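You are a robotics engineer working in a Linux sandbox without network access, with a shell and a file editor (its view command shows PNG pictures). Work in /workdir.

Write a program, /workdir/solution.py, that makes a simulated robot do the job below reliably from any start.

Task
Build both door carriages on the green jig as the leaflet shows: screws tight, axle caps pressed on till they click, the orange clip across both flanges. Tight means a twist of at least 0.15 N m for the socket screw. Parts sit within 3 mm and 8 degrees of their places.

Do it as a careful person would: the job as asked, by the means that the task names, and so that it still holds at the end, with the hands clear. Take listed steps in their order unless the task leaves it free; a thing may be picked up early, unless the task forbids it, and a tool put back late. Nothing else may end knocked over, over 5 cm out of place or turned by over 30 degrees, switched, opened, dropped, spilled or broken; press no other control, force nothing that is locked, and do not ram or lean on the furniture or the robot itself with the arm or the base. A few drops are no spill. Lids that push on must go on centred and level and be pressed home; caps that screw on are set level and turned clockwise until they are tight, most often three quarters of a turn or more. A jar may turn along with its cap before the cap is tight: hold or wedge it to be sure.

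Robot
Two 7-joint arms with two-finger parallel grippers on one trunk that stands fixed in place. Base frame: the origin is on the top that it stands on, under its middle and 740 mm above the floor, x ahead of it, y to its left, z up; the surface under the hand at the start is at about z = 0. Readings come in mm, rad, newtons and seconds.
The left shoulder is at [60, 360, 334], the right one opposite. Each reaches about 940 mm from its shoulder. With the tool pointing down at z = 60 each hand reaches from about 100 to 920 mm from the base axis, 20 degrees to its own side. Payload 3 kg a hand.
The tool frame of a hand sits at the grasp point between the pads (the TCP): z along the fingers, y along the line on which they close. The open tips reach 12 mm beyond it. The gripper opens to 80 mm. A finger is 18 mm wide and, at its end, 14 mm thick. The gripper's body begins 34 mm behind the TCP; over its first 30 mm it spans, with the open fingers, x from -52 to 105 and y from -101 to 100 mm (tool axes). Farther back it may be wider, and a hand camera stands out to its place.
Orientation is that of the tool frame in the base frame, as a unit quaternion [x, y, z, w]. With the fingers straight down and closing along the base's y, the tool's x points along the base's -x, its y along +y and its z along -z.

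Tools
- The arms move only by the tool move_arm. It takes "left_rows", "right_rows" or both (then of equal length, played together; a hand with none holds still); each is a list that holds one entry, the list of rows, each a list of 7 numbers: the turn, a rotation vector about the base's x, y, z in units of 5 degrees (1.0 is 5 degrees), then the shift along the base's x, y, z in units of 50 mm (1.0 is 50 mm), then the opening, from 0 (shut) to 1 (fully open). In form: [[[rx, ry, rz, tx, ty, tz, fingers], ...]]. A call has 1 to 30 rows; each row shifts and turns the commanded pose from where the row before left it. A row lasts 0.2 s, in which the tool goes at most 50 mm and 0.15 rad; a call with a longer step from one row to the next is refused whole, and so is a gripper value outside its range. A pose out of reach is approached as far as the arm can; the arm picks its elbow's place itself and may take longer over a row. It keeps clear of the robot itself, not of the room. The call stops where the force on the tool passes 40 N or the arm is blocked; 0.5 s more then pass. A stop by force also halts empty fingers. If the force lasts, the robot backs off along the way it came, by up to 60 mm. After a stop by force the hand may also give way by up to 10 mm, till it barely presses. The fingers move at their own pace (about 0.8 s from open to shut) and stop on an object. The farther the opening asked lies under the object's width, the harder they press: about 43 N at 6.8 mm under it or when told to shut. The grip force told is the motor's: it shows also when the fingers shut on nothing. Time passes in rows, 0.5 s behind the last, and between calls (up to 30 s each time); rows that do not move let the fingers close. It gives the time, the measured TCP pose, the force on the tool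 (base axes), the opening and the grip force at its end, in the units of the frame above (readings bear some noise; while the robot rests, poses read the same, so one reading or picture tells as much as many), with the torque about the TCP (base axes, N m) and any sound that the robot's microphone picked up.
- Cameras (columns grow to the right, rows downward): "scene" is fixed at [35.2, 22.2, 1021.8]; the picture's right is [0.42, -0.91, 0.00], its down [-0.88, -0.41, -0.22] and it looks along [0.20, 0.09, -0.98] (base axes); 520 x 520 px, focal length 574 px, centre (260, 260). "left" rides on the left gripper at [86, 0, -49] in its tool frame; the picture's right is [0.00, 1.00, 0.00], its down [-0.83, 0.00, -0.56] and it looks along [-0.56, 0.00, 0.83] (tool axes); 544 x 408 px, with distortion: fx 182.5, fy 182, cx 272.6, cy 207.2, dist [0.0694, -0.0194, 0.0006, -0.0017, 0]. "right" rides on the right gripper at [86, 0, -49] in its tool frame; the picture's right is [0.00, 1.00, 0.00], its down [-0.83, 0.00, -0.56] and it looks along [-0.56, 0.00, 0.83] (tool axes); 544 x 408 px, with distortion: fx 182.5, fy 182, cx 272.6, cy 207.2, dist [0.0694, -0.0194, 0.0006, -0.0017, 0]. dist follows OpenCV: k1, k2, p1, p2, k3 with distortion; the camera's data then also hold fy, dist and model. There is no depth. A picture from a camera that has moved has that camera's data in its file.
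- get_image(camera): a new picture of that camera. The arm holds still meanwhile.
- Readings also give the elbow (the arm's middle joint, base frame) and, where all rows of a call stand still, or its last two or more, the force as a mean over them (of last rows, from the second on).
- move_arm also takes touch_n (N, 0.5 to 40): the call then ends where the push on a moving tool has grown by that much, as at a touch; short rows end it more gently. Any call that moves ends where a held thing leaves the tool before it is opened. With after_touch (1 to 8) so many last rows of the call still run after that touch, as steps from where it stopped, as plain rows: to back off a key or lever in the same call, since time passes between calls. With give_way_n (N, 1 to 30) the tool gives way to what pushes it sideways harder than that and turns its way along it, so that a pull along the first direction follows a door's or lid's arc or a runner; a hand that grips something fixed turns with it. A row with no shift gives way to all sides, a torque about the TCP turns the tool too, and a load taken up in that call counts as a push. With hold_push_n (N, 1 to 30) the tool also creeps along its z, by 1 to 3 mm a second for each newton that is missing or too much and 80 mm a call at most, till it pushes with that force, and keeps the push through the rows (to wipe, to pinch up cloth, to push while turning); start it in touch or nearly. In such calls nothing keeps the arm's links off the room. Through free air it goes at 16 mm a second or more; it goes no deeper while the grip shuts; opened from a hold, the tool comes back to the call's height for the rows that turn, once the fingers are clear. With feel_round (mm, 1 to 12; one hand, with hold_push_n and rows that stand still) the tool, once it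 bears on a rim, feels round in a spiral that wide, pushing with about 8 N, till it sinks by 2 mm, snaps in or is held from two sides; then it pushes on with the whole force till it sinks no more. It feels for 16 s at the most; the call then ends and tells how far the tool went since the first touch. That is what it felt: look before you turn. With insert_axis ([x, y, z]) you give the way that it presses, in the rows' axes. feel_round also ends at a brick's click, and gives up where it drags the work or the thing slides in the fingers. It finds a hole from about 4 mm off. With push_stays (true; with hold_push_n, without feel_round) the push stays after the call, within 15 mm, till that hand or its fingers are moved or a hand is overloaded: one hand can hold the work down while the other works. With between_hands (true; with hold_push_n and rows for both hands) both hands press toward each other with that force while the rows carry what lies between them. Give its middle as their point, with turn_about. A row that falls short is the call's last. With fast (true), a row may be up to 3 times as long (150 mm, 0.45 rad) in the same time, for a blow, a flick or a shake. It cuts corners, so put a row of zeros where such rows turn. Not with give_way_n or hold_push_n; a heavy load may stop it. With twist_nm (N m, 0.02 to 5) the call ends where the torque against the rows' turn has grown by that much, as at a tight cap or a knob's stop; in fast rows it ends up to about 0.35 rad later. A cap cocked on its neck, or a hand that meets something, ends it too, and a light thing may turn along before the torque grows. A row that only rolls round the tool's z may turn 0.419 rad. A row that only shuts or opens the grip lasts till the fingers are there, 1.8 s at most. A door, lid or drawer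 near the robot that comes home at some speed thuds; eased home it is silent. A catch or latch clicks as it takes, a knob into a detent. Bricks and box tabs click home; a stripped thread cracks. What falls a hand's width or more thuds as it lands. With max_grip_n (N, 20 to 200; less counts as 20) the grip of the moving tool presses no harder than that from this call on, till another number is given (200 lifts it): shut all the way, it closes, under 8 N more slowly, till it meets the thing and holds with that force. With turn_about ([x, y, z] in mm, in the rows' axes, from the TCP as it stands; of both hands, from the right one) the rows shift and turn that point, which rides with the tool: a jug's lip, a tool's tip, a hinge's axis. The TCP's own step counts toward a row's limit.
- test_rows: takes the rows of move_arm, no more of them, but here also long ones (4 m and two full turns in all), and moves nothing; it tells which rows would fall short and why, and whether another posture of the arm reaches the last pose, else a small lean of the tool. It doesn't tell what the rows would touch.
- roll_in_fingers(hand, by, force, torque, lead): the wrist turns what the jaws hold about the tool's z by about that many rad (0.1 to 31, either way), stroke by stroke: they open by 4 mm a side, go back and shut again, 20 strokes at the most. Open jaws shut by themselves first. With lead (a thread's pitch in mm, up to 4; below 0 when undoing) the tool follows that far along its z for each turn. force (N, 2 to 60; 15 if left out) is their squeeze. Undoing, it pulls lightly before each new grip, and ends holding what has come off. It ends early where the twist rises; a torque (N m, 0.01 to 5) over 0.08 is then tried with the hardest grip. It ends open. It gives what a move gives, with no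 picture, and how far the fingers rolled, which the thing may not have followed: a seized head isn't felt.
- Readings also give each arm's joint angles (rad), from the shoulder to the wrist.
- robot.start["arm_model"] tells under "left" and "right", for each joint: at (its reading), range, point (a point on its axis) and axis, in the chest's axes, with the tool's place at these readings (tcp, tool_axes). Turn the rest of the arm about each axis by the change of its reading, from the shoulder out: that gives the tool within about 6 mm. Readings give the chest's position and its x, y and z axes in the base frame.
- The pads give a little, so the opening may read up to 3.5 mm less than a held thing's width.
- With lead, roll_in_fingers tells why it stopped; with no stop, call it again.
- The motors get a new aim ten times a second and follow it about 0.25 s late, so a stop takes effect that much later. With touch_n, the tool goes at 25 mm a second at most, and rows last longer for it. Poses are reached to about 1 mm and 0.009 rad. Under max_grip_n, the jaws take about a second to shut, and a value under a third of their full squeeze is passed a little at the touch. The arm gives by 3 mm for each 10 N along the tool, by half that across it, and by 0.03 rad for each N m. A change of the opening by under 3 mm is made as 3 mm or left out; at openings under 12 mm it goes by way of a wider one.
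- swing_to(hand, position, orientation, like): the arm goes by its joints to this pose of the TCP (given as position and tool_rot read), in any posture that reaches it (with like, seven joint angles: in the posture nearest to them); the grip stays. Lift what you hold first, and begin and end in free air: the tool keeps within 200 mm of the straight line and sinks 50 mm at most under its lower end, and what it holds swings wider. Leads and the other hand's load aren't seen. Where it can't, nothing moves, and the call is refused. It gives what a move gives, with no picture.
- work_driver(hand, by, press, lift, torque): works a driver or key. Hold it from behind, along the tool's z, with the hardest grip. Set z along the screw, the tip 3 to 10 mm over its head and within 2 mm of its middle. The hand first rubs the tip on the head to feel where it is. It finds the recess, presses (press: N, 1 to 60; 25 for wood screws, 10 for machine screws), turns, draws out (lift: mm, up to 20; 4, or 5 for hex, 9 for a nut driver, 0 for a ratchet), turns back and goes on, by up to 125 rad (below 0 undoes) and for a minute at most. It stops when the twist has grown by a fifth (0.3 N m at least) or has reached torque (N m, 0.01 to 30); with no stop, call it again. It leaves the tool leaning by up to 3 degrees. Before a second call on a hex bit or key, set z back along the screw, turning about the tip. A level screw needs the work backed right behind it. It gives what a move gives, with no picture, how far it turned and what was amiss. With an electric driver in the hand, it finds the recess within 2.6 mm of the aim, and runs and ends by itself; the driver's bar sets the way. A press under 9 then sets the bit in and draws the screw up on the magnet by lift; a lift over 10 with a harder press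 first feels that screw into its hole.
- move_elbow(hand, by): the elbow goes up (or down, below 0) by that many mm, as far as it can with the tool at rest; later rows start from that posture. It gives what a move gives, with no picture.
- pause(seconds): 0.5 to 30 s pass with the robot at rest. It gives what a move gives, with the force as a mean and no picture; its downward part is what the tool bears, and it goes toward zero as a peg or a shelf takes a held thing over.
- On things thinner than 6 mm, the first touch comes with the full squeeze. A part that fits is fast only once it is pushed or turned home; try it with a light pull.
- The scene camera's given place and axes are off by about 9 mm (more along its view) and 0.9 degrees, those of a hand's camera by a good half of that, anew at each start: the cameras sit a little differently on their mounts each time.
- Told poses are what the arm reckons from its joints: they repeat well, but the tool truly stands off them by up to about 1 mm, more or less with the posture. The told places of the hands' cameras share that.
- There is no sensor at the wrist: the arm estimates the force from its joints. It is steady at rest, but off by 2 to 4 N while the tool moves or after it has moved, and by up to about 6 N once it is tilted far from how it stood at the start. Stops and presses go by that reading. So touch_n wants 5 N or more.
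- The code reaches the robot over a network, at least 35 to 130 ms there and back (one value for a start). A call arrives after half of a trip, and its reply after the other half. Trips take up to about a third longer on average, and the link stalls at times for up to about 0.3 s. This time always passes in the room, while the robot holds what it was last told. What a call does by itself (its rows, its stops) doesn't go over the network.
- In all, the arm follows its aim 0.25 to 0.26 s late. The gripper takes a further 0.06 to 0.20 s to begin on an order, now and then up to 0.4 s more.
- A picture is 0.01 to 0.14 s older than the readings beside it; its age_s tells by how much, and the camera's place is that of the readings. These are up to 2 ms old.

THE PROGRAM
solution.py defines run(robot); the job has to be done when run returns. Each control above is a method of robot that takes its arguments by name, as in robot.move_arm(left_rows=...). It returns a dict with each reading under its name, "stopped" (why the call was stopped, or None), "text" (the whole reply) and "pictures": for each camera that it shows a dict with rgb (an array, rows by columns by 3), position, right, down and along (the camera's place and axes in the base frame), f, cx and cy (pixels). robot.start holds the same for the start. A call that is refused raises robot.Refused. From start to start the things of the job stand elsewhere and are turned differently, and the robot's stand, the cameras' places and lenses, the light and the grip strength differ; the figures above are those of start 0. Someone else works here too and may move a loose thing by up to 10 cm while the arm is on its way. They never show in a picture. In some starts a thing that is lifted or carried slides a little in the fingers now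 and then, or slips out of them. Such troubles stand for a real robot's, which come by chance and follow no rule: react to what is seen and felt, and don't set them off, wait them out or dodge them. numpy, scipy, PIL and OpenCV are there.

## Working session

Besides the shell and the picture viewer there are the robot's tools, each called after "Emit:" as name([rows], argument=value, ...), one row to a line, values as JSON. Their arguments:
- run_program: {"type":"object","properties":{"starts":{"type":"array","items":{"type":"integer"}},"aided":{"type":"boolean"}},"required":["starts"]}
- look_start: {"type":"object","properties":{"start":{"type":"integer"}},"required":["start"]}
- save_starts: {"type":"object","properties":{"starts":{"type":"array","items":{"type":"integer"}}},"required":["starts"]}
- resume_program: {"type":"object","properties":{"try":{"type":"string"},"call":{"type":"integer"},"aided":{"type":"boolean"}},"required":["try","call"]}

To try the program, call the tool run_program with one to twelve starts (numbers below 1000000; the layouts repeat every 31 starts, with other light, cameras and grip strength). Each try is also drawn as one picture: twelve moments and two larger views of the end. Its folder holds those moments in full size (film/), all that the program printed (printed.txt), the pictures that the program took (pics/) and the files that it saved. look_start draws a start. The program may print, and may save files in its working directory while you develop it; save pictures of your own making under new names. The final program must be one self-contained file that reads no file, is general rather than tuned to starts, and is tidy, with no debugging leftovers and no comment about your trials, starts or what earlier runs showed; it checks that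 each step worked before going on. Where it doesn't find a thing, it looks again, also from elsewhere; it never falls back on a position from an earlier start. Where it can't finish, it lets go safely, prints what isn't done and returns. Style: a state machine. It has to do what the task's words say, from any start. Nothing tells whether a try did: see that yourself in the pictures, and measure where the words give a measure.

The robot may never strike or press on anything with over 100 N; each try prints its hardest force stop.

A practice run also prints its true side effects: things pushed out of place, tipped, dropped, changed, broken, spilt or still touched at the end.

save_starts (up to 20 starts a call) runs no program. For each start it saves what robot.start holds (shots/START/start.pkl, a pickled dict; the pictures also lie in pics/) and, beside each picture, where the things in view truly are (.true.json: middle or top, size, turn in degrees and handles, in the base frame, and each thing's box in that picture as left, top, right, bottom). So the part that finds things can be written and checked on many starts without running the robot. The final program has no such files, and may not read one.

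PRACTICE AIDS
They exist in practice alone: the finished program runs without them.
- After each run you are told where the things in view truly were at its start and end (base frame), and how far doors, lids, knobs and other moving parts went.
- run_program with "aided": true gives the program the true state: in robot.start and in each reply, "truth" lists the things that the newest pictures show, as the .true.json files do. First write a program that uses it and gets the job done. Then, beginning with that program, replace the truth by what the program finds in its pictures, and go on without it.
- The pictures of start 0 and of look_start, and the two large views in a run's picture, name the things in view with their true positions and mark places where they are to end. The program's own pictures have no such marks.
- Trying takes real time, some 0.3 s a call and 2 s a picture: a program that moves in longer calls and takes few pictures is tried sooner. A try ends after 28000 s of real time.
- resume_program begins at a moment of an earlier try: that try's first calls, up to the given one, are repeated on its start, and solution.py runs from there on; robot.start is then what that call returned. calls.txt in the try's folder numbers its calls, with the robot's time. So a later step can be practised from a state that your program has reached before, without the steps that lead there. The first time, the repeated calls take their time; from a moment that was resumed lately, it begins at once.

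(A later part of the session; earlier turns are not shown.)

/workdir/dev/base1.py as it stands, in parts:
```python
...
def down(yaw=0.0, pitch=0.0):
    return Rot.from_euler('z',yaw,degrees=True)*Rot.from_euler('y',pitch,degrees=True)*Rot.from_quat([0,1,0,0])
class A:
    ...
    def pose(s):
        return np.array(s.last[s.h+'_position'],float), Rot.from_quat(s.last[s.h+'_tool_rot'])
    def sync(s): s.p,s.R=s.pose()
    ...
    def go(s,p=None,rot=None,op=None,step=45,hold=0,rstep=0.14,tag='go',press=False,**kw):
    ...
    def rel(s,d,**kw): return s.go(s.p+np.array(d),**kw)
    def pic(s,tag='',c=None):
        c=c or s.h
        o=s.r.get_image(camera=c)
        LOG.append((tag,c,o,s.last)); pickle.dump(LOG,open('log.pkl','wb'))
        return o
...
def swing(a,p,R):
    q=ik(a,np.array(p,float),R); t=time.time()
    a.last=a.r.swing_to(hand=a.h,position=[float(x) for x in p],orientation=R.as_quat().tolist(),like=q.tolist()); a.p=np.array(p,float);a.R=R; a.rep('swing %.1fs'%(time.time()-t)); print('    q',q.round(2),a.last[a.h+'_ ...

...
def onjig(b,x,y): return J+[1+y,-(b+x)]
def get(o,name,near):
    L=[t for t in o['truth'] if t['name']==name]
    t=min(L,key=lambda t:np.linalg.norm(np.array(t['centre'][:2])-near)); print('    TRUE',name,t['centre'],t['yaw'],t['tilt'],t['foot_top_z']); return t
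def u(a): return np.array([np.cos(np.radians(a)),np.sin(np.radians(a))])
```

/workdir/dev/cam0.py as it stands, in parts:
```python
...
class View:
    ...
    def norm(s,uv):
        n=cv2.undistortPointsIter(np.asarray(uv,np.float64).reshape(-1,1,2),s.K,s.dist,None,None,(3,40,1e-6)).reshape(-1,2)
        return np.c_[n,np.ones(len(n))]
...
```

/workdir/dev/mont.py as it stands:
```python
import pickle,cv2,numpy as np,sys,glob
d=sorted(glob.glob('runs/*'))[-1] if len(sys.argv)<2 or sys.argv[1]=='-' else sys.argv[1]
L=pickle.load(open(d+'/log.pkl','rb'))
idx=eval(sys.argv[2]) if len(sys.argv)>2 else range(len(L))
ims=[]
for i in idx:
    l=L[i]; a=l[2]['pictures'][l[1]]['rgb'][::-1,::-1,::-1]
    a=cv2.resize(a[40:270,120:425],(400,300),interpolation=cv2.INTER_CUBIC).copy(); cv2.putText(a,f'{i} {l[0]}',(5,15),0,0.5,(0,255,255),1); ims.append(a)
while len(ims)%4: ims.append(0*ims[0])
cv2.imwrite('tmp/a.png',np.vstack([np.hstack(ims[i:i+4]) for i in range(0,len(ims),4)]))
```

Emit:
resume_program(try="runs/013_start31", call=50, aided=true)

```text
start 31: the program ran to its end; ended at 202 s after 93 calls; force stops 0; side effects: none; picture: runs/015_start31/film.png
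truly, at the start (base frame, mm): roller bracket middle [404.0, 149.0, 13.0], turned 7.0 degrees; anti-jump block middle [440.0, 8.0, 11.0], turned -119.0 degrees; door wheel middle [171.0, 408.0, 6.0], turned -71.0 degrees; door wheel middle [114.0, 156.0, 6.0], turned 113.0 degrees; roller bracket middle [483.0, 411.0, 13.0], turned -24.0 degrees; anti-jump block middle [259.0, -195.0, 11.0], turned 147.0 degrees; door wheel middle [323.0, 513.0, 6.0], turned -16.0 degrees; door wheel middle [185.0, 267.0, 6.0], turned 18.0 degrees; pair clip middle [112.0, -17.0, 9.0], turned 62.0 degrees; socket screw middle [398.0, -57.0, 5.0], turned -107.0 degrees; axle cap middle [18.0, -170.0, 6.0], turned -62.0 degrees; axle cap middle [89.0, -105.0, 6.0], turned 14.0 degrees; socket screw middle [336.0, -25.0, 5.0], turned -139.0 degrees; axle cap middle [351.0, -168.0, 6.0], turned 144.0 degrees; axle cap middle [356.0, -90.0, 6.0], turned -47.0 degrees; leaflet middle [601.0, 89.0, 133.0], turned -90.0 degrees
truly, at the end (base frame, mm): roller bracket middle [266.0, 5.0, 31.0], turned -91.0 degrees; anti-jump block middle [273.0, 5.0, 33.0], turned -91.0 degrees; door wheel middle [171.0, 408.0, 6.0], turned -71.0 degrees; door wheel middle [114.0, 156.0, 6.0], turned 113.0 degrees; roller bracket middle [483.0, 411.0, 13.0], turned -24.0 degrees; anti-jump block middle [259.0, -195.0, 11.0], turned 147.0 degrees; door wheel middle [323.0, 513.0, 6.0], turned -16.0 degrees; door wheel middle [185.0, 267.0, 6.0], turned 18.0 degrees; pair clip middle [112.0, -17.0, 9.0], turned 62.0 degrees; socket screw middle [260.0, 5.0, 31.0], turned -131.0 degrees; socket screw middle [336.0, -25.0, 5.0], turned -139.0 degrees; axle cap middle [351.0, -168.0, 6.0], turned 144.0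 degrees; axle cap middle [356.0, -90.0, 6.0], turned -47.0 degrees; leaflet middle [601.0, 89.0, 133.0], turned -90.0 degrees; screw holder middle [290.0, -337.0, 16.0], turned -109.0 degrees; hex key middle [274.0, -384.0, 54.0], turned -109.0 degrees
.8  53. ] at [259.8, 5.0, 52.9] dR [0.22 0.08 0.13] F [0.9, 0.0, -0.1] T [0.13, -0.05, 0.06] op 19.8 0.0 []
0 72.4 1.5 [259.9, 4.5, 52.7] -40 F [0.4, 0.0, -0.1] T 0.07 0.05 11.5 38.7  []
    TRUE socket screw [260.0, 5.0, 35.0] 174.0 0 [22.0, 47.0]
1 79.2 1.4 [260.0, 4.3, 52.6] -40 F [1.5, -0.2, -0.9] T 0.05 -0.06 11.9 38.5  []
2 85.7 1.5 [260.1, 4.2, 52.5] -40 F [0.1, 0.8, -0.8] T 0.01 -0.01 12.2 39.0  []
3 92.1 1.4 [259.9, 4.4, 52.4] -40 F [2.1, -1.1, -1.7] T 0.04 0.05 11.5 38.9  []
4 98.9 1.4 [260.2, 4.4, 52.7] -40 F [1.1, -0.1, -0.4] T -0.03 0.02 11.9 38.7  []
    TRUE socket screw [260.0, 5.0, 33.0] -146.0 0 [21.0, 46.0]
5 105.6 1.8 [260.0, 4.5, 52.3] -40 F [0.1, 0.2, 1.1] T -0.08 0.07 11.9 39.4  []
6 112.2 1.4 [260.2, 4.7, 53.0] -40 F [0.6, 0.6, 0.5] T -0.03 -0.02 10.4 38.9  []
7 118.8 1.4 [259.9, 4.5, 52.7] -40 F [0.4, 1.0, -1.0] T 0.02 0.08 11.5 39.1  []
8 124.9 1.4 [259.8, 4.5, 52.6] -40 F [0.4, 0.9, -0.2] T 0.04 0.03 11.9 38.5  []
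    TRUE socket screw [260.0, 5.0, 32.0] -108.0 0 [19.0, 45.0]
9 131.4 1.4 [260.1, 4.4, 52.5] -40 F [-0.4, 1.5, 0.3] T 0.05 -0.08 10.4 38.6  []
10 138.4 2.1 [259.7, 4.5, 52.4] -40 F [1.2, 2.4, -1.6] T 0.02 0.02 11.5 38.5  []
11 145.8 1.4 [260.0, 4.6, 52.6] -40 F [2.4, -0.8, -0.8] T -0.01 0.07 11.9 39.6  []
12 151.9 1.4 [260.0, 4.4, 52.5] -40 F [1.0, 0.1, -0.5] T 0.07 0.06 10.4 38.8  []
    TRUE socket screw [260.0, 5.0, 31.0] -69.0 0 [18.0, 44.0]
13 158.7 1.5 [260.0, 4.5, 52.6] -40 F [0.8, 1.5, 0.9] T 0.03 0.22 10.4 39.0  []
    TRUE socket screw [260.0, 5.0, 31.0] -126.0 0 [18.0, 44.0]
14 165.2 1.2 [260.0, 4.9, 52.9] 10 F [2.6, 1.4, -0.9] T -0.02 0.02 11.2 39.4 stopped in row 3 (right hand): the torque grew by the amount asked; the commanded pose is  []
    TRUE socket screw [260.0, 5.0, 31.0] -131.0 0 [18.0, 44.0]
15 170.9 1.8 [259.9, 4.9, 49.8] -40 F [0.2, 1.1, -0.3] T 0.02 0.13 11.5 39.2  []
    TRUE socket screw [260.0, 5.0, 31.0] -131.0 0 [18.0, 44.0]
16 178.0 1.8 [259.9, 5.3, 50.2] -40 F [1.4, 0.2, 0.0] T -0.05 0.1 11.5 38.9  []
    TRUE socket screw [260.0, 5.0, 31.0] -131.0 0 [18.0, 44.0]
17 185.6 2.2 [260.2, 5.0, 50.3] -40 F [1.0, 2.1, -1.2] T -0.02 0.1 11.5 39.1  []
    TRUE socket screw [260.0, 5.0, 31.0] -131.0 0 [18.0, 44.0]
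18 193.1 2.2 [260.0, 4.8, 50.4] -40 F [2.1, 0.3, -1.8] T 0.0 0.12 11.5 38.7  []
    TRUE socket screw [260.0, 5.0, 31.0] -131.0 0 [18.0, 44.0]
19 200.4 1.8 [259.9, 4.9, 50.4] -40 F [2.6, 2.4, -1.3] T 0.07 0.0 11.5 39.1  []
    TRUE socket screw [260.0, 5.0, 31.0] -131.0 0 [18.0, 44.0]
```

```bash
cd /workdir; d=$(ls -d runs/* | tail -1); cat $d/printed.txt | cut -c1-300 | head -16; tail -8 $d/calls.txt
```

```text
  68.0 go: aim [259.8   4.8  70. ] at [259.8, 4.8, 69.8] dR [0.22 0.08 0.24] F [1.5, 1.1, -1.0] T [-0.02, 0.14, -0.01] op 19.8 0.1 []
  69.0 go: aim [259.8   4.8  53. ] at [259.8, 5.0, 52.9] dR [0.22 0.08 0.13] F [0.9, 0.0, -0.1] T [0.13, -0.05, 0.06] op 19.8 0.0 []
0 72.4 1.5 [259.9, 4.5, 52.7] -40 F [0.4, 0.0, -0.1] T 0.07 0.05 11.5 38.7  []
    TRUE socket screw [260.0, 5.0, 35.0] 174.0 0 [22.0, 47.0]
1 79.2 1.4 [260.0, 4.3, 52.6] -40 F [1.5, -0.2, -0.9] T 0.05 -0.06 11.9 38.5  []
2 85.7 1.5 [260.1, 4.2, 52.5] -40 F [0.1, 0.8, -0.8] T 0.01 -0.01 12.2 39.0  []
3 92.1 1.4 [259.9, 4.4, 52.4] -40 F [2.1, -1.1, -1.7] T 0.04 0.05 11.5 38.9  []
4 98.9 1.4 [260.2, 4.4, 52.7] -40 F [1.1, -0.1, -0.4] T -0.03 0.02 11.9 38.7  []
    TRUE socket screw [260.0, 5.0, 33.0] -146.0 0 [21.0, 46.0]
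5 105.6 1.8 [260.0, 4.5, 52.3] -40 F [0.1, 0.2, 1.1] T -0.08 0.07 11.9 39.4  []
6 112.2 1.4 [260.2, 4.7, 53.0] -40 F [0.6, 0.6, 0.5] T -0.03 -0.02 10.4 38.9  []
7 118.8 1.4 [259.9, 4.5, 52.7] -40 F [0.4, 1.0, -1.0] T 0.02 0.08 11.5 39.1  []
8 124.9 1.4 [259.8, 4.5, 52.6] -40 F [0.4, 0.9, -0.2] T 0.04 0.03 11.9 38.5  []
    TRUE socket screw [260.0, 5.0, 32.0] -108.0 0 [19.0, 45.0]
9 131.4 1.4 [260.1, 4.4, 52.5] -40 F [-0.4, 1.5, 0.3] T 0.05 -0.08 10.4 38.6  []
10 138.4 2.1 [259.7, 4.5, 52.4] -40 F [1.2, 2.4, -1.6] T 0.02 0.02 11.5 38.5  []
136 193.1 s move_arm
137 193.2 s get_image
138 194.8 s move_arm
139 197.4 s move_arm
140 198.6 s move_arm
141 200.4 s move_arm
142 200.6 s get_image
143 201.6 s move_arm
```

```bash
cd /workdir; cat dev/base1.py > solution.py; cat >> solution.py <<'EOF'

def run(robot):
    a=A(robot,'right')
    t=onjig(75,0,-6.5)+[0.3,0.5]
    rep=a.rep; a.rep=lambda tag:None
    def stroke(tw,z,rstep,grip=0):
        a.go([*t,z],down(40),op=19)
        a.go(op=grip)
        T0=a.last['right_wrist_torque'][2]; t0=a.last['clock']
        a.go(rot=down(-40),rstep=rstep,twist_nm=tw); l=a.last
        e=(Rot.from_quat(l['right_tool_rot'])*down().inv()).as_euler('ZYX',degrees=True)[0]
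        print(tw,rstep,grip,round(l['clock']-t0,1),l['right_position'],round(e),'T',T0,l['right_wrist_torque'][2],l['right_opening'],(l['stopped'] or '')[:70])
        a.go(op=19); a.sync()
    for tw in (0.15,0.2,0.25,0.3): stroke(tw,50.5,0.14)
    stroke(0.25,50.5,0.35); stroke(0.3,53,0.14)
    for tw in (0.1,0.15,0.2): stroke(tw,50.5,0.14,19)
    for tw in (0.15,0.2): stroke(tw,50.5,0.35,19)
    get(a.pic('r'),'socket screw',t)
    a.go([*t,90],down(0)); p0=a.p.copy()
    for d in (0.25,-0.25):
        out=[]
        for k in range(8):
            a.rel([d,d,d]); out.append(np.round(a.pose()[0]-a.p,1).tolist())
        print(d,out)
    out=[]
    for k in range(6):
        a.rel([0,0,-.3]); a.go(op=19+k%2*10); out.append(np.round(a.pose()[0]-a.p,1).tolist())
    print('grip',out); out=[]
    for k in range(6):
        a.rel([0,0,-.3]); a.go(rot=down(k%2*10),twist_nm=1); out.append(np.round(a.pose()[0]-a.p,1).tolist())
    print('twist',out); out=[]
    for k in range(6):
        a.rel([0,0,-.3]); a.go(rot=down(k%2*20),rstep=.4); out.append(np.round(a.pose()[0]-a.p,1).tolist())
    print('roll',out)
EOF
```

```text
(no output)
```

Emit:
resume_program(try="runs/015_start31", call=143, aided=true)

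```text
start 31: the program ran to its end; ended at 319 s after 98 calls; force stops 0; side effects: none; picture: runs/016_start31/film.png
truly, at the start (base frame, mm): roller bracket middle [404.0, 149.0, 13.0], turned 7.0 degrees; anti-jump block middle [440.0, 8.0, 11.0], turned -119.0 degrees; door wheel middle [171.0, 408.0, 6.0], turned -71.0 degrees; door wheel middle [114.0, 156.0, 6.0], turned 113.0 degrees; roller bracket middle [483.0, 411.0, 13.0], turned -24.0 degrees; anti-jump block middle [259.0, -195.0, 11.0], turned 147.0 degrees; door wheel middle [323.0, 513.0, 6.0], turned -16.0 degrees; door wheel middle [185.0, 267.0, 6.0], turned 18.0 degrees; pair clip middle [112.0, -17.0, 9.0], turned 62.0 degrees; socket screw middle [398.0, -57.0, 5.0], turned -107.0 degrees; axle cap middle [18.0, -170.0, 6.0], turned -62.0 degrees; axle cap middle [89.0, -105.0, 6.0], turned 14.0 degrees; socket screw middle [336.0, -25.0, 5.0], turned -139.0 degrees; axle cap middle [351.0, -168.0, 6.0], turned 144.0 degrees; axle cap middle [356.0, -90.0, 6.0], turned -47.0 degrees; leaflet middle [601.0, 89.0, 133.0], turned -90.0 degrees
truly, at the end (base frame, mm): roller bracket middle [266.0, 4.0, 31.0], turned -91.0 degrees; anti-jump block middle [273.0, 5.0, 33.0], turned -91.0 degrees; door wheel middle [171.0, 408.0, 6.0], turned -71.0 degrees; door wheel middle [114.0, 156.0, 6.0], turned 113.0 degrees; roller bracket middle [483.0, 411.0, 13.0], turned -24.0 degrees; anti-jump block middle [259.0, -195.0, 11.0], turned 147.0 degrees; door wheel middle [323.0, 513.0, 6.0], turned -16.0 degrees; door wheel middle [185.0, 267.0, 6.0], turned 18.0 degrees; pair clip middle [112.0, -17.0, 9.0], turned 62.0 degrees; socket screw middle [260.0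, 5.0, 31.0], turned -132.0 degrees; socket screw middle [336.0, -25.0, 5.0], turned -139.0 degrees; axle cap middle [351.0, -168.0, 6.0], turned 144.0 degrees; axle cap middle [356.0, -90.0, 6.0], turned -47.0 degrees; leaflet middle [601.0, 89.0, 133.0], turned -90.0 degrees; screw holder middle [290.0, -337.0, 16.0], turned -109.0 degrees; hex key middle [274.0, -384.0, 54.0], turned -109.0 degrees
0.15 0.14 0 1.1 [260.4, 5.3, 50.2] 29 T 0.03 -0.07 11.5 stopped in row 3 (right hand): the torque grew by the amount asked; th
0.2 0.14 0 2.3 [259.1, 4.6, 50.4] 1 T 0.01 -0.11 11.9 stopped in row 6 (right hand): the torque grew by the amount asked; th
0.25 0.14 0 2.6 [259.6, 4.8, 50.4] 1 T -0.04 -0.07 11.9 stopped in row 6 (right hand): the torque grew by the amount asked; th
0.3 0.14 0 3.4 [259.8, 5.2, 50.3] -40 T 0.01 0.03 11.5 
0.25 0.35 0 1.2 [259.2, 5.1, 50.3] 10 T -0.1 -0.05 11.5 stopped in row 3 (right hand): the torque grew by the amount asked; th
0.3 0.14 0 2.0 [259.9, 4.5, 52.7] 13 T -0.01 0.2 10.4 stopped in row 5 (right hand): the torque grew by the amount asked; th
0.1 0.14 19 3.1 [260.0, 3.8, 50.2] -40 T 0.03 0.07 18.7 
0.15 0.14 19 3.5 [259.8, 5.4, 50.2] -40 T -0.04 0.09 18.7 
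0.2 0.14 19 2.6 [259.4, 4.2, 50.3] -40 T 0.1 0.03 18.7 
0.15 0.35 19 1.8 [259.3, 4.6, 50.1] -40 T -0.02 -0.01 18.7 
0.2 0.35 19 1.5 [259.4, 4.3, 50.0] -40 T 0.05 0.05 18.7 
    TRUE socket screw [260.0, 5.0, 31.0] -132.0 0 [18.0, 44.0]
0.25 [[0.2, -0.2, -0.2], [0.1, -0.5, 0.8], [0.8, 0.2, 0.2], [0.4, -0.0, 0.0], [0.1, -0.4, -0.2], [0.4, 0.2, 0.5], [0.1, -0.1, 0.2], [-0.2, -0.3, 0.0]]
-0.25 [[0.1, -0.1, 0.2], [0.3, 0.2, 0.5], [0.6, 0.4, 0.8], [0.4, -0.2, 0.2], [0.6, 0.2, 0.5], [0.2, -0.0, 0.9], [0.6, 0.2, 1.2], [0.7, 0.2, 0.0]]
grip [[0.6, 0.2, 0.3], [0.6, 0.2, 0.6], [0.7, 0.2, 0.4], [0.7, 0.2, 0.7], [0.7, 0.2, 1.0], [0.8, 0.2, 0.2]]
twist [[0.8, 0.2, 0.5], [0.6, 0.5, 0.8], [0.6, 0.7, 1.1], [0.4, 0.3, 0.5], [0.5, 0.3, 0.6], [0.7, 0.5, 0.2]]
roll [[0.7, 0.5, 0.4], [0.5, 0.3, 0.5], [0.8, 0.5, 0.9], [0.4, 0.0, 0.1], [0.8, 0.0, 0.5], [0.4, 0.0, 0.4]]
```

```bash
cd /workdir; cat dev/base1.py > solution.py; cat >> solution.py <<'EOF'

def run(robot):
    a=A(robot,'right')
    rep=a.rep; mute=lambda tag:None
    def say(tag):
        l=a.last; print(tag,l['clock'],np.round(a.pose()[0]-np.r_[t,0],1),'F',l['right_wrist_force'],l['right_opening'],[x[:150] for x in l['text'].split('\n') if not x.startswith(('left','right_','chest','clock','stops so','right joints'))])
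    a.rep=mute
    a.rel([0,0,60])
    g=np.array([184.6,266.7])
    a.go([*g,100],down(90),op=50); get(a.pic('pre'),'door wheel',g)
    a.go([*g,14.5],step=20,hold=1); a.go(op=0); a.pic('grip'); t=g; say('grip')
    a.go([*g,80],step=20)
    t=onjig(75,37,15.5)+[0,0.5]
    a.go([*t,80],hold=1); get(a.pic('over'),'door wheel',t)
    for d in (0,1,1.5,2,3,-1.5):
        a.go([t[0]+d,t[1],62],hold=1); say('hover %s'%d)
        a.go([t[0]+d,t[1],44],step=2,touch_n=8); say('   touch')
        get(a.pic('in'),'door wheel',t)
    a.go([t[0]+3,t[1],62],hold=1); a.go([t[0]+3,t[1],57.5],hold=1)
    a.last=robot.move_arm(right_rows=[[[0]*7]*3],hold_push_n=8,feel_round=5); a.sync(); say('feel')
    get(a.pic('feel'),'door wheel',t)
    a.go(op=40); a.rel([0,0,50]); get(a.pic('done'),'door wheel',t)
    g=np.array([356,-90.])
    a.go([*g,80],down(90),op=30); get(a.pic('pre'),'axle cap',g)
    a.go([*g,14.5],step=20,hold=1); a.go(op=0); a.pic('grip'); say('grip')
    a.go([*g,80],step=20)
    a.go([*t,80],hold=1); get(a.pic('over'),'axle cap',t)
    for d in (3,2,1.5,1,0):
        a.go([t[0]+d,t[1],62],hold=1); say('hover %s'%d)
        a.go([t[0]+d,t[1],44],step=2,touch_n=6); say('   touch')
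        get(a.pic('in'),'axle cap',t)
    a.go([*t,44],step=1,touch_n=30); say('press'); get(a.pic('press'),'axle cap',t)
    a.go(op=24); a.rel([0,0,40]); get(a.pic('done'),'axle cap',t)
EOF
```

```text
(no output)
```

Emit:
resume_program(try="runs/015_start31", call=143, aided=true)

```text
start 31: the program ran to its end; ended at 267 s after 62 calls; force stops 3, the hardest at 40 N; side effects: none; picture: runs/017_start31/film.png
truly, at the start (base frame, mm): roller bracket middle [404.0, 149.0, 13.0], turned 7.0 degrees; anti-jump block middle [440.0, 8.0, 11.0], turned -119.0 degrees; door wheel middle [171.0, 408.0, 6.0], turned -71.0 degrees; door wheel middle [114.0, 156.0, 6.0], turned 113.0 degrees; roller bracket middle [483.0, 411.0, 13.0], turned -24.0 degrees; anti-jump block middle [259.0, -195.0, 11.0], turned 147.0 degrees; door wheel middle [323.0, 513.0, 6.0], turned -16.0 degrees; door wheel middle [185.0, 267.0, 6.0], turned 18.0 degrees; pair clip middle [112.0, -17.0, 9.0], turned 62.0 degrees; socket screw middle [398.0, -57.0, 5.0], turned -107.0 degrees; axle cap middle [18.0, -170.0, 6.0], turned -62.0 degrees; axle cap middle [89.0, -105.0, 6.0], turned 14.0 degrees; socket screw middle [336.0, -25.0, 5.0], turned -139.0 degrees; axle cap middle [351.0, -168.0, 6.0], turned 144.0 degrees; axle cap middle [356.0, -90.0, 6.0], turned -47.0 degrees; leaflet middle [601.0, 89.0, 133.0], turned -90.0 degrees
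truly, at the end (base frame, mm): roller bracket middle [266.0, 5.0, 31.0], turned -90.0 degrees; anti-jump block middle [273.0, 6.0, 33.0], turned -90.0 degrees; door wheel middle [171.0, 408.0, 6.0], turned -71.0 degrees; door wheel middle [114.0, 156.0, 6.0], turned 113.0 degrees; roller bracket middle [483.0, 411.0, 13.0], turned -24.0 degrees; door wheel middle [323.0, 513.0, 6.0], turned -16.0 degrees; door wheel middle [185.0, 267.0, 6.0], turned 18.0 degrees; pair clip middle [112.0, -17.0, 9.0], turned 62.0 degrees; socket screw middle [260.0, 5.0, 31.0], turned -131.0 degrees; axle cap middle [18.0, -170.0, 6.0], turned -62.0 degrees; axle cap middle [89.0, -105.0, 6.0], turned 14.0 degrees; socket screw middle [336.0, -25.0, 5.0], turned -139.0 degrees; axle cap middle [370.0, -30.0, 6.0], turned -37.0 degrees; leaflet middle [601.0, 89.0, 133.0], turned -90.0 degrees
36.6 [-0.7 -1.5 55.9] F [0.6, 1.6, -0.4] 0.0 ['the right tool went since the first touch: [-3.9, -0.9, 0.1]', 'stopped in row 3 (right hand): the force on the tool passed its limit at 40 N (the readings are from after the stop); the commanded pose is now the me']
    TRUE door wheel [114.0, 156.0, 6.0] 113.0 0 [0.0, 12.0]
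    TRUE door wheel [114.0, 156.0, 6.0] 113.0 0 [0.0, 12.0]
    TRUE axle cap [367.0, -42.0, 6.0] -41.0 0 [0.0, 12.0]
grip 243.9 [ 75.9 -57.6  13.9] F [1.7, 0.6, 1.2] 0.0 []
    TRUE axle cap [370.0, -30.0, 6.0] -37.0 0 [0.0, 12.0]
hover 3 248.2 [ 4.6 -0.2 61.7] F [1.2, 0.3, 0.0] 0.0 []
   touch 249.8 [ 4.2 -0.1 55.5] F [0.5, 0.6, 0.0] 0.0 ["stopped in row 5 (right hand): the force on the tool changed by as much as was asked; the commanded pose now lies on the row's line, as far along as t"]
    TRUE axle cap [370.0, -30.0, 6.0] -37.0 0 [0.0, 12.0]
hover 2 251.0 [ 2.1  0.1 61.9] F [2.0, 1.8, -1.4] 0.0 []
   touch 252.8 [ 2.3  0.4 55.8] F [1.7, 1.9, 0.3] 0.0 ["stopped in row 6 (right hand): the force on the tool changed by as much as was asked; the commanded pose now lies on the row's line, as far along as t"]
    TRUE axle cap [370.0, -30.0, 6.0] -37.0 0 [0.0, 12.0]
hover 1.5 253.9 [ 1.9 -0.5 61.5] F [1.0, 0.8, 0.1] 0.0 []
   touch 255.6 [ 2.  -0.1 55.6] F [1.4, 1.0, -0.5] 0.0 ["stopped in row 5 (right hand): the force on the tool changed by as much as was asked; the commanded pose now lies on the row's line, as far along as t"]
    TRUE axle cap [370.0, -30.0, 6.0] -37.0 0 [0.0, 12.0]
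hover 1 256.8 [ 0.8 -0.1 62.1] F [0.8, 1.5, -1.0] 0.0 []
   touch 258.5 [ 0.5  0.  55.6] F [1.3, 1.0, 1.5] 0.0 ["stopped in row 5 (right hand): the force on the tool changed by as much as was asked; the commanded pose now lies on the row's line, as far along as t"]
    TRUE axle cap [370.0, -30.0, 6.0] -37.0 0 [0.0, 12.0]
hover 0 259.7 [-0.1 -0.9 61.8] F [0.7, 1.3, -0.7] 0.0 []
   touch 261.4 [-0.3 -0.2 55.9] F [0.5, 1.8, -0.2] 0.0 ["stopped in row 5 (right hand): the force on the tool changed by as much as was asked; the commanded pose now lies on the row's line, as far along as t"]
    TRUE axle cap [370.0, -30.0, 6.0] -37.0 0 [0.0, 12.0]
press 264.2 [-0.3 -0.2 55.9] F [1.3, 1.7, 1.2] 0.0 ["stopped in row 10 (right hand): the force on the tool changed by as much as was asked; the commanded pose now lies on the row's line, as far along as "]
    TRUE axle cap [370.0, -30.0, 6.0] -37.0 0 [0.0, 12.0]
    TRUE axle cap [370.0, -30.0, 6.0] -37.0 0 [0.0, 12.0]
```

```bash
cd /workdir; d=$(ls -d runs/* | tail -1); cat $d/printed.txt | cut -c1-330 | head -28; tail -2 $d/calls.txt; python3 dev/mont.py - "[0,1,2,3,7,9,10,11,12,13,14,18,19,20]"
```

```text
   SHORT [1.59, 0.485, -0.257, 2.063, 0.197, 0.62, 0.098]
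    TRUE door wheel [185.0, 267.0, 6.0] 18.0 0 [0.0, 12.0]
   SHORT [1.588, 0.487, -0.257, 2.065, 0.199, 0.616, 0.099]
grip 209.5 [ 15.4 -53.1 101.1] F [0.0, 0.9, 0.6] 0.0 []
   SHORT [1.59, 0.489, -0.257, 2.063, 0.197, 0.618, 0.101]
    TRUE door wheel [114.0, 156.0, 6.0] 113.0 0 [0.0, 12.0]
hover 0 213.9 [ 0.1 -0.5 61.4] F [0.7, 1.0, -0.1] 0.0 []
   touch 215.6 [ 0.2 -0.4 55.7] F [0.0, 0.5, 0.2] 0.0 ["stopped in row 5 (right hand): the force on the tool changed by as much as was asked; the commanded pose now lies on the row's line, as far along as t"]
    TRUE door wheel [114.0, 156.0, 6.0] 113.0 0 [0.0, 12.0]
hover 1 216.8 [ 0.8 -0.5 62.1] F [0.7, 1.3, 0.2] 0.0 []
   touch 218.6 [ 1.2  0.4 55.6] F [0.5, 0.6, 0.3] 0.0 ["stopped in row 6 (right hand): the force on the tool changed by as much as was asked; the commanded pose now lies on the row's line, as far along as t"]
    TRUE door wheel [114.0, 156.0, 6.0] 113.0 0 [0.0, 12.0]
hover 1.5 219.8 [ 1.3 -0.5 61.7] F [1.6, 0.5, -0.9] 0.0 []
   touch 221.3 [ 1.8 -0.6 55.7] F [1.8, 1.8, -0.2] 0.0 ['stopped in row 5 (right hand): the force on the tool passed its limit at 40 N (the readings are from after the stop); the commanded pose is now the me']
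    TRUE door wheel [114.0, 156.0, 6.0] 113.0 0 [0.0, 12.0]
hover 2 222.5 [ 2.1  0.1 61.9] F [0.9, 0.4, 0.0] 0.0 []
   touch 224.2 [ 1.9  0.9 55.8] F [0.6, 1.2, 0.7] 0.0 ["stopped in row 5 (right hand): the force on the tool changed by as much as was asked; the commanded pose now lies on the row's line, as far along as t"]
    TRUE door wheel [114.0, 156.0, 6.0] 113.0 0 [0.0, 12.0]
hover 3 225.4 [ 3.2 -0.5 61.9] F [2.3, 0.9, 0.1] 0.0 []
   touch 226.9 [ 3.3 -0.1 55.7] F [2.4, 0.3, 0.7] 0.0 ['stopped in row 5 (right hand): the force on the tool passed its limit at 40 N (the readings are from after the stop); the commanded pose is now the me']
    TRUE door wheel [114.0, 156.0, 6.0] 113.0 0 [0.0, 12.0]
hover -1.5 228.1 [-1.1 -0.  61.5] F [1.7, 1.0, -0.7] 0.0 []
   touch 229.9 [-1.7 -0.  55.9] F [0.1, 1.3, -1.6] 0.0 ["stopped in row 6 (right hand): the force on the tool changed by as much as was asked; the commanded pose now lies on the row's line, as far along as t"]
    TRUE door wheel [114.0, 156.0, 6.0] 113.0 0 [0.0, 12.0]
feel 236.6 [-0.7 -1.5 55.9] F [0.6, 1.6, -0.4] 0.0 ['the right tool went since the first touch: [-3.9, -0.9, 0.1]', 'stopped in row 3 (right hand): the force on the tool passed its limit at 40 N (the readings are from after the stop); the commanded pose is now the me']
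    TRUE door wheel [114.0, 156.0, 6.0] 113.0 0 [0.0, 12.0]
    TRUE door wheel [114.0, 156.0, 6.0] 113.0 0 [0.0, 12.0]
    TRUE axle cap [367.0, -42.0, 6.0] -41.0 0 [0.0, 12.0]
204 266.5 s move_arm
205 266.6 s get_image
```

View /workdir/tmp/a.png

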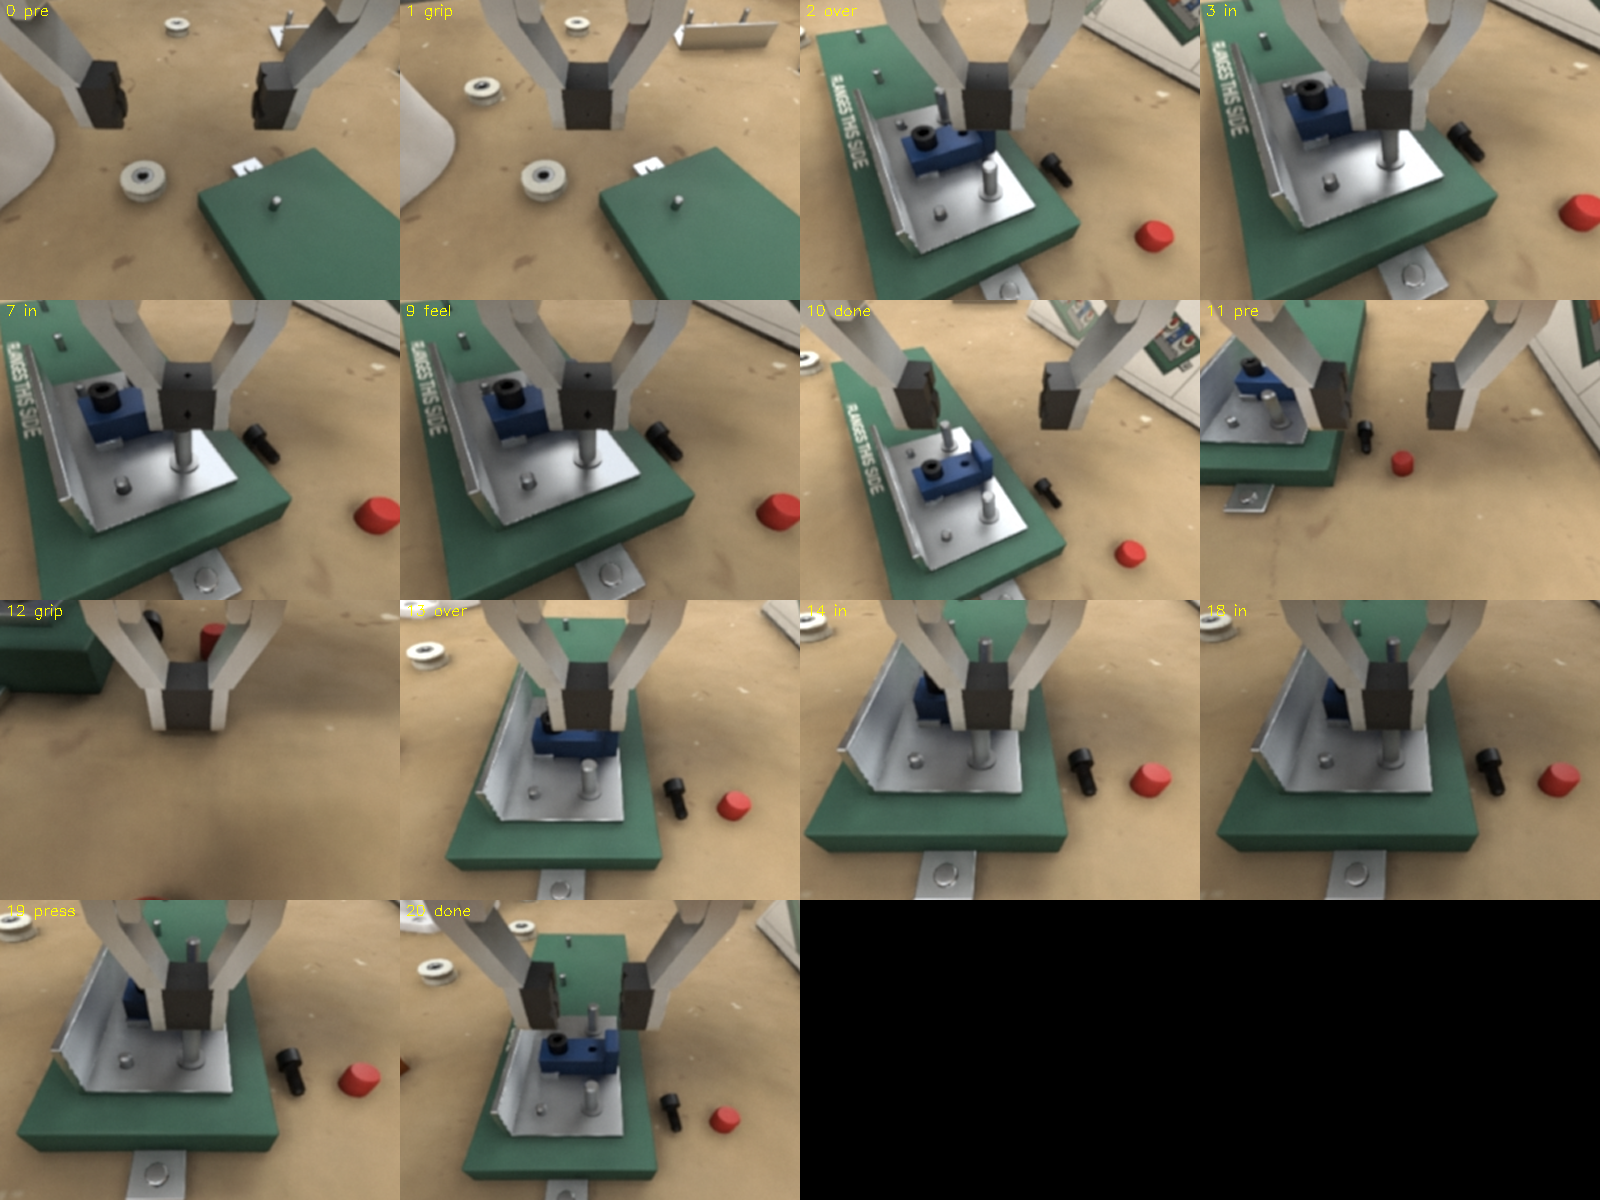

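```bash
cd /workdir; cat >> dev/base1.py <<'EOF'
def say(a,tag,t):
    l=a.last; print(tag,l['clock'],np.round(a.pose()[0]-np.r_[t,0],1),'F',l[a.h+'_wrist_force'],l[a.h+'_opening'],[x[:90] for x in l['text'].split('\n') if not x.startswith(('left_','right_','chest','clock','stops so','right joints'))])
def pick(a,name,g,yaw,z,op,off=lambda t:0,dy=None):
    for k in range(3):
        t=get(a.pic('pre'),name,g); g2=np.array(t['centre'][:2])+off(t)
        if k and np.linalg.norm(g2-g)<1.5: break
        g=g2; a.go([*g,60],down(yaw if dy is None else t['yaw']+dy),op=op,hold=3)
    a.go([*g,z],step=20,hold=1); a.go(op=0); say(a,'grip',g); a.go([*g,80],step=20)
    assert a.last[a.h+'_opening']>2
EOF
cat dev/base1.py > solution.py; cat >> solution.py <<'EOF'

def run(robot):
    A.rep=lambda s,tag:None
    a=A(robot,'right')
    a.rel([0,0,60]); a.go([330,-250,200])
    b=A(robot,'left'); swing(b,[400,380,200],down(-24))
    pick(b,'roller bracket',np.array([483,411.]),0,20,25,lambda t:-31.7*u(t['yaw']+90),0)
    t=onjig(-75,0,-31.7)
    b.go([*t,80],down(-90),step=30,rstep=0.1,hold=1)
    for d in ((0,0),(1,0),(2,0),(0,1),(0,2),(-1,0),(0,-1)):
        b.go([*(t+d),51],hold=1); T=get(b.pic('in'),'roller bracket',t)
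        b.go([*(t+d),36],step=1.5,touch_n=8); say(b,'   touch %s'%(d,),t)
    b.go([*(t+[2,1]),51],hold=1)
    b.last=robot.move_arm(left_rows=[[[0]*7]*3],hold_push_n=8,feel_round=4); b.sync(); say(b,'feel',t)
    b.go(op=16); b.rel([0,0,50]); get(b.pic('done'),'roller bracket',t)
    b.go([323,513,120],down(-90))
    pick(b,'door wheel',np.array([323,513.]),-90,14.5,50)
    t=onjig(75,37,15.5)+[0,0.5]
    b.go([*t,80],hold=1); get(b.pic('over'),'door wheel',t)
    for d in (0,1,1.5,2,3,-1.5):
        b.go([t[0]+d,t[1],61],hold=1);get(b.pic('in'),'door wheel',t)
        b.go([t[0]+d,t[1],44],step=1.5,touch_n=8); say(b,'   touch %s'%d,t)
    b.go([t[0]+3,t[1],61],hold=1)
    b.last=robot.move_arm(left_rows=[[[0]*7]*3],hold_push_n=8,feel_round=5); b.sync(); say(b,'feel',t)
    get(b.pic('feel'),'door wheel',t)
    b.go(op=40); b.rel([0,0,50]); get(b.pic('done'),'door wheel',t)
    b.go([350,350,200])
EOF
```

```text
(no output)
```

Emit:
resume_program(try="runs/015_start31", call=143, aided=true)

```text
start 31: the program crashed; ended at 255 s after 43 calls; force stops 0; side effects: none; picture: runs/018_start31/film.png
truly, at the start (base frame, mm): roller bracket middle [404.0, 149.0, 13.0], turned 7.0 degrees; anti-jump block middle [440.0, 8.0, 11.0], turned -119.0 degrees; door wheel middle [171.0, 408.0, 6.0], turned -71.0 degrees; door wheel middle [114.0, 156.0, 6.0], turned 113.0 degrees; roller bracket middle [483.0, 411.0, 13.0], turned -24.0 degrees; anti-jump block middle [259.0, -195.0, 11.0], turned 147.0 degrees; door wheel middle [323.0, 513.0, 6.0], turned -16.0 degrees; door wheel middle [185.0, 267.0, 6.0], turned 18.0 degrees; pair clip middle [112.0, -17.0, 9.0], turned 62.0 degrees; socket screw middle [398.0, -57.0, 5.0], turned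 -107.0 degrees; axle cap middle [18.0, -170.0, 6.0], turned -62.0 degrees; axle cap middle [89.0, -105.0, 6.0], turned 14.0 degrees; socket screw middle [336.0, -25.0, 5.0], turned -139.0 degrees; axle cap middle [351.0, -168.0, 6.0], turned 144.0 degrees; axle cap middle [356.0, -90.0, 6.0], turned -47.0 degrees; leaflet middle [601.0, 89.0, 133.0], turned -90.0 degrees
truly, at the end (base frame, mm): roller bracket middle [266.0, 5.0, 31.0], turned -91.0 degrees; anti-jump block middle [273.0, 5.0, 33.0], turned -91.0 degrees; door wheel middle [171.0, 408.0, 6.0], turned -71.0 degrees; door wheel middle [114.0, 156.0, 6.0], turned 113.0 degrees; roller bracket middle [266.0, 155.0, 31.0], turned -90.0 degrees; anti-jump block middle [259.0, -195.0, 11.0], turned 147.0 degrees; door wheel middle [323.0, 513.0, 6.0], turned -16.0 degrees; door wheel middle [185.0, 267.0, 6.0], turned 18.0 degrees; pair clip middle [112.0, -17.0, 9.0], turned 62.0 degrees; socket screw middle [260.0, 5.0, 31.0], turned -131.0 degrees; axle cap middle [18.0, -170.0, 6.0], turned -62.0 degrees; axle cap middle [89.0, -105.0, 6.0], turned 14.0 degrees; socket screw middle [336.0, -25.0, 5.0], turned -139.0 degrees; axle cap middle [351.0, -168.0, 6.0], turned 144.0 degrees; axle cap middle [356.0, -90.0, 6.0], turned -47.0 degrees; hex key middle [274.0, -384.0, 54.0], turned -109.0 degrees
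[266.0, 156.0, 43.0] -90.0 0 [30.0, 56.0]
   touch (0, 1) 229.9 [ 0.5  0.9 48.6] F [0.5, 0.4, -1.2] 4.0 ["left joints allow a turn about the tool's z of: [2.269, -3.665]", 'stopped in row 4 (left hand): the force on the tool changed by as much as was asked; the c']
    TRUE roller bracket [265.0, 156.0, 42.0] -90.0 0 [29.0, 55.0]
   touch (0, 2) 232.4 [-0.8  1.8 49.1] F [1.1, 1.5, -1.9] 4.0 ["left joints allow a turn about the tool's z of: [2.269, -3.665]", 'stopped in row 4 (left hand): the force on the tool changed by as much as was asked; the c']
    TRUE roller bracket [264.0, 155.0, 43.0] -90.0 0 [30.0, 57.0]
   touch (-1, 0) 235.1 [-1.   0.1 49.3] F [0.5, -0.7, -2.6] 4.0 ["left joints allow a turn about the tool's z of: [2.269, -3.665]", 'stopped in row 4 (left hand): the force on the tool changed by as much as was asked; the c']
    TRUE roller bracket [266.0, 154.0, 43.0] -90.0 0 [30.0, 56.0]
   touch (0, -1) 238.4 [ 1.2 -0.4 43.5] F [1.6, 0.3, -2.2] 4.0 ["left joints allow a turn about the tool's z of: [1.92, -3.665]", 'stopped in row 7 (left hand): the force on the tool changed by as much as was asked; the c']
feel 245.6 [ 1.1 -0.2 38.8] F [2.2, -0.8, -1.0] 4.0 ["left joints allow a turn about the tool's z of: [1.92, -3.84]", 'the left tool went since the first touch: [0.1, -0.5, -0.1]', 'stopped in row 3 (left hand): it sank and bears again, or is held from two sides; the comm']
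    TRUE roller bracket [266.0, 155.0, 31.0] -90.0 0 [18.0, 44.0]
   SHORT [-0.251, -1.084, 1.625, 3.033, 1.571, 1.077, -1.707]
    TRUE door wheel [323.0, 513.0, 6.0] -16.0 0 [0.0, 12.0]
   SHORT [-0.269, -1.082, 1.63, 3.033, 1.574, 1.073, -1.724]
    TRUE door wheel [323.0, 513.0, 6.0] -16.0 0 [0.0, 12.0]
   SHORT [-0.286, -1.063, 1.63, 3.035, 1.574, 1.058, -1.742]
grip 254.2 [ -75.7 -323.4   88.8] F [0.9, -1.2, 2.4] 0.0 ["left joints allow a turn about the tool's z of: [1.92, -3.665]"]
   SHORT [-0.309, -1.061, 1.634, 3.03, 1.566, 1.061, -1.754]
Traceback (most recent call last):
  File "solution.py", line 91, in run
    pick(b,'door wheel',np.array([323,513.]),-90,14.5,50)
    ~~~~^^^^^^^^^^^^^^^^^^^^^^^^^^^^^^^^^^^^^^^^^^^^^^^^^
  File "solution.py", line 74, in pick
    assert a.last[a.h+'_opening']>2
           ^^^^^^^^^^^^^^^^^^^^^^^^
AssertionError
```

```bash
cd /workdir; d=$(ls -d runs/* | tail -1); cat $d/printed.txt | cut -c1-230 | head -24; tail -2 $d/calls.txt
```

```text
    q [-0.06 -0.41 -0.    2.88  0.    0.67 -0.48] [-0.052, -0.41, -0.005, 2.882, -0.01, 0.672, -0.471]
    TRUE roller bracket [483.0, 411.0, 13.0] -24.0 0 [0.0, 26.0]
    TRUE roller bracket [483.0, 411.0, 13.0] -24.0 0 [0.0, 26.0]
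grip 210.7 [-0.1  0.3 19.7] F [1.8, 0.6, 1.2] 4.0 ["left joints allow a turn about the tool's z of: [4.014, -3.316]"]
    TRUE roller bracket [264.0, 154.0, 43.0] -90.0 1 [29.0, 57.0]
   touch (0, 0) 219.8 [-0.5 -0.3 49.6] F [0.9, 0.2, -0.8] 4.0 ["left joints allow a turn about the tool's z of: [2.269, -3.665]", 'stopped in row 4 (left hand): the force on the tool changed by as much as was asked; the c']
    TRUE roller bracket [266.0, 155.0, 43.0] -90.0 0 [30.0, 57.0]
   touch (1, 0) 223.5 [ 1.  -0.3 39.4] F [1.8, 1.1, -0.5] 4.0 ["left joints allow a turn about the tool's z of: [1.92, -3.84]", 'stopped in row 10 (left hand): the force on the tool changed by as much as was asked; the ']
    TRUE roller bracket [267.0, 155.0, 43.0] -90.0 0 [30.0, 56.0]
   touch (2, 0) 227.2 [ 1.5  0.6 39. ] F [-1.5, 0.3, -1.6] 4.0 ["left joints allow a turn about the tool's z of: [1.92, -3.84]", 'stopped in row 10 (left hand): the force on the tool changed by as much as was asked; the ']
    TRUE roller bracket [266.0, 156.0, 43.0] -90.0 0 [30.0, 56.0]
   touch (0, 1) 229.9 [ 0.5  0.9 48.6] F [0.5, 0.4, -1.2] 4.0 ["left joints allow a turn about the tool's z of: [2.269, -3.665]", 'stopped in row 4 (left hand): the force on the tool changed by as much as was asked; the c']
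    TRUE roller bracket [265.0, 156.0, 42.0] -90.0 0 [29.0, 55.0]
   touch (0, 2) 232.4 [-0.8  1.8 49.1] F [1.1, 1.5, -1.9] 4.0 ["left joints allow a turn about the tool's z of: [2.269, -3.665]", 'stopped in row 4 (left hand): the force on the tool changed by as much as was asked; the c']
    TRUE roller bracket [264.0, 155.0, 43.0] -90.0 0 [30.0, 57.0]
   touch (-1, 0) 235.1 [-1.   0.1 49.3] F [0.5, -0.7, -2.6] 4.0 ["left joints allow a turn about the tool's z of: [2.269, -3.665]", 'stopped in row 4 (left hand): the force on the tool changed by as much as was asked; the c']
    TRUE roller bracket [266.0, 154.0, 43.0] -90.0 0 [30.0, 56.0]
   touch (0, -1) 238.4 [ 1.2 -0.4 43.5] F [1.6, 0.3, -2.2] 4.0 ["left joints allow a turn about the tool's z of: [1.92, -3.665]", 'stopped in row 7 (left hand): the force on the tool changed by as much as was asked; the c']
feel 245.6 [ 1.1 -0.2 38.8] F [2.2, -0.8, -1.0] 4.0 ["left joints allow a turn about the tool's z of: [1.92, -3.84]", 'the left tool went since the first touch: [0.1, -0.5, -0.1]', 'stopped in row 3 (left hand): it sank and bears 
    TRUE roller bracket [266.0, 155.0, 31.0] -90.0 0 [18.0, 44.0]
   SHORT [-0.251, -1.084, 1.625, 3.033, 1.571, 1.077, -1.707]
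    TRUE door wheel [323.0, 513.0, 6.0] -16.0 0 [0.0, 12.0]
   SHORT [-0.269, -1.082, 1.63, 3.033, 1.574, 1.073, -1.724]
    TRUE door wheel [323.0, 513.0, 6.0] -16.0 0 [0.0, 12.0]
185 254.2 s move_arm
186 255.0 s move_arm
```

```bash
cd /workdir; tail -14 runs/018_start31/calls.txt | tr '\n' ';'; cat dev/base1.py > solution.py; cat >> solution.py <<'EOF'

def run(robot):
    A.rep=lambda s,tag:None
    b=A(robot,'left'); b.go([330,200,130]); b.go([360,400,130]); swing(b,[323,513,100],down(-90))
    pick(b,'door wheel',np.array([323,513.]),-90,14.5,50)
    t=onjig(75,37,15.5)+[0.5,0.5]
    b.go([360,300,80]); b.go([*t,80],hold=1); get(b.pic('over'),'door wheel',t)
    for d in (0,1,1.5,2,3,-1.5):
        b.go([t[0]+d,t[1],61],hold=1);get(b.pic('in'),'door wheel',t)
        b.go([t[0]+d,t[1],44],step=1.5,touch_n=8); say(b,'   touch %s'%d,t)
    b.go([t[0]+3,t[1],61],hold=1)
    b.last=robot.move_arm(left_rows=[[[0]*7]*3],hold_push_n=8,feel_round=5); b.sync(); say(b,'feel',t)
    get(b.pic('feel'),'door wheel',t)
    b.go(op=40); b.rel([0,0,50]); get(b.pic('done'),'door wheel',t)
    b.go([380,350,200])
    a=A(robot,'right'); swing(a,[351,-168,100],down(90))
    pick(a,'axle cap',np.array([351,-168.]),90,14.5,30)
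    a.go([*t,80],hold=1); get(a.pic('over'),'axle cap',t)
    for d in (3,2,1.5,1,0):
        a.go([t[0]+d,t[1],61],hold=1); get(a.pic('in'),'axle cap',t)
        a.go([t[0]+d,t[1],44],step=1,touch_n=5); say(a,'   touch %s'%d,t)
    a.go([*t,44],step=1,touch_n=30); say(a,'press',t); get(a.pic('press'),'axle cap',t); print(a.last['text'][-400:])
    a.go(op=24); a.rel([0,0,40]); get(a.pic('done'),'axle cap',t)
EOF
sed -i "s/'right joints'))\])/'right joints','left joints'))])/" solution.py dev/base1.py
```

```text
173 236.3 s get_image;174 238.4 s move_arm;175 239.4 s move_arm;176 245.6 s move_arm;177 246.6 s move_arm;178 248.3 s move_arm;179 248.4 s get_image;180 250.1 s move_arm;181 250.2 s get_image;182 251.6 s move_arm;183 251.7 s get_image;184 252.6 s move_arm;185 254.2 s move_arm;186 255.0 s move_arm;
```

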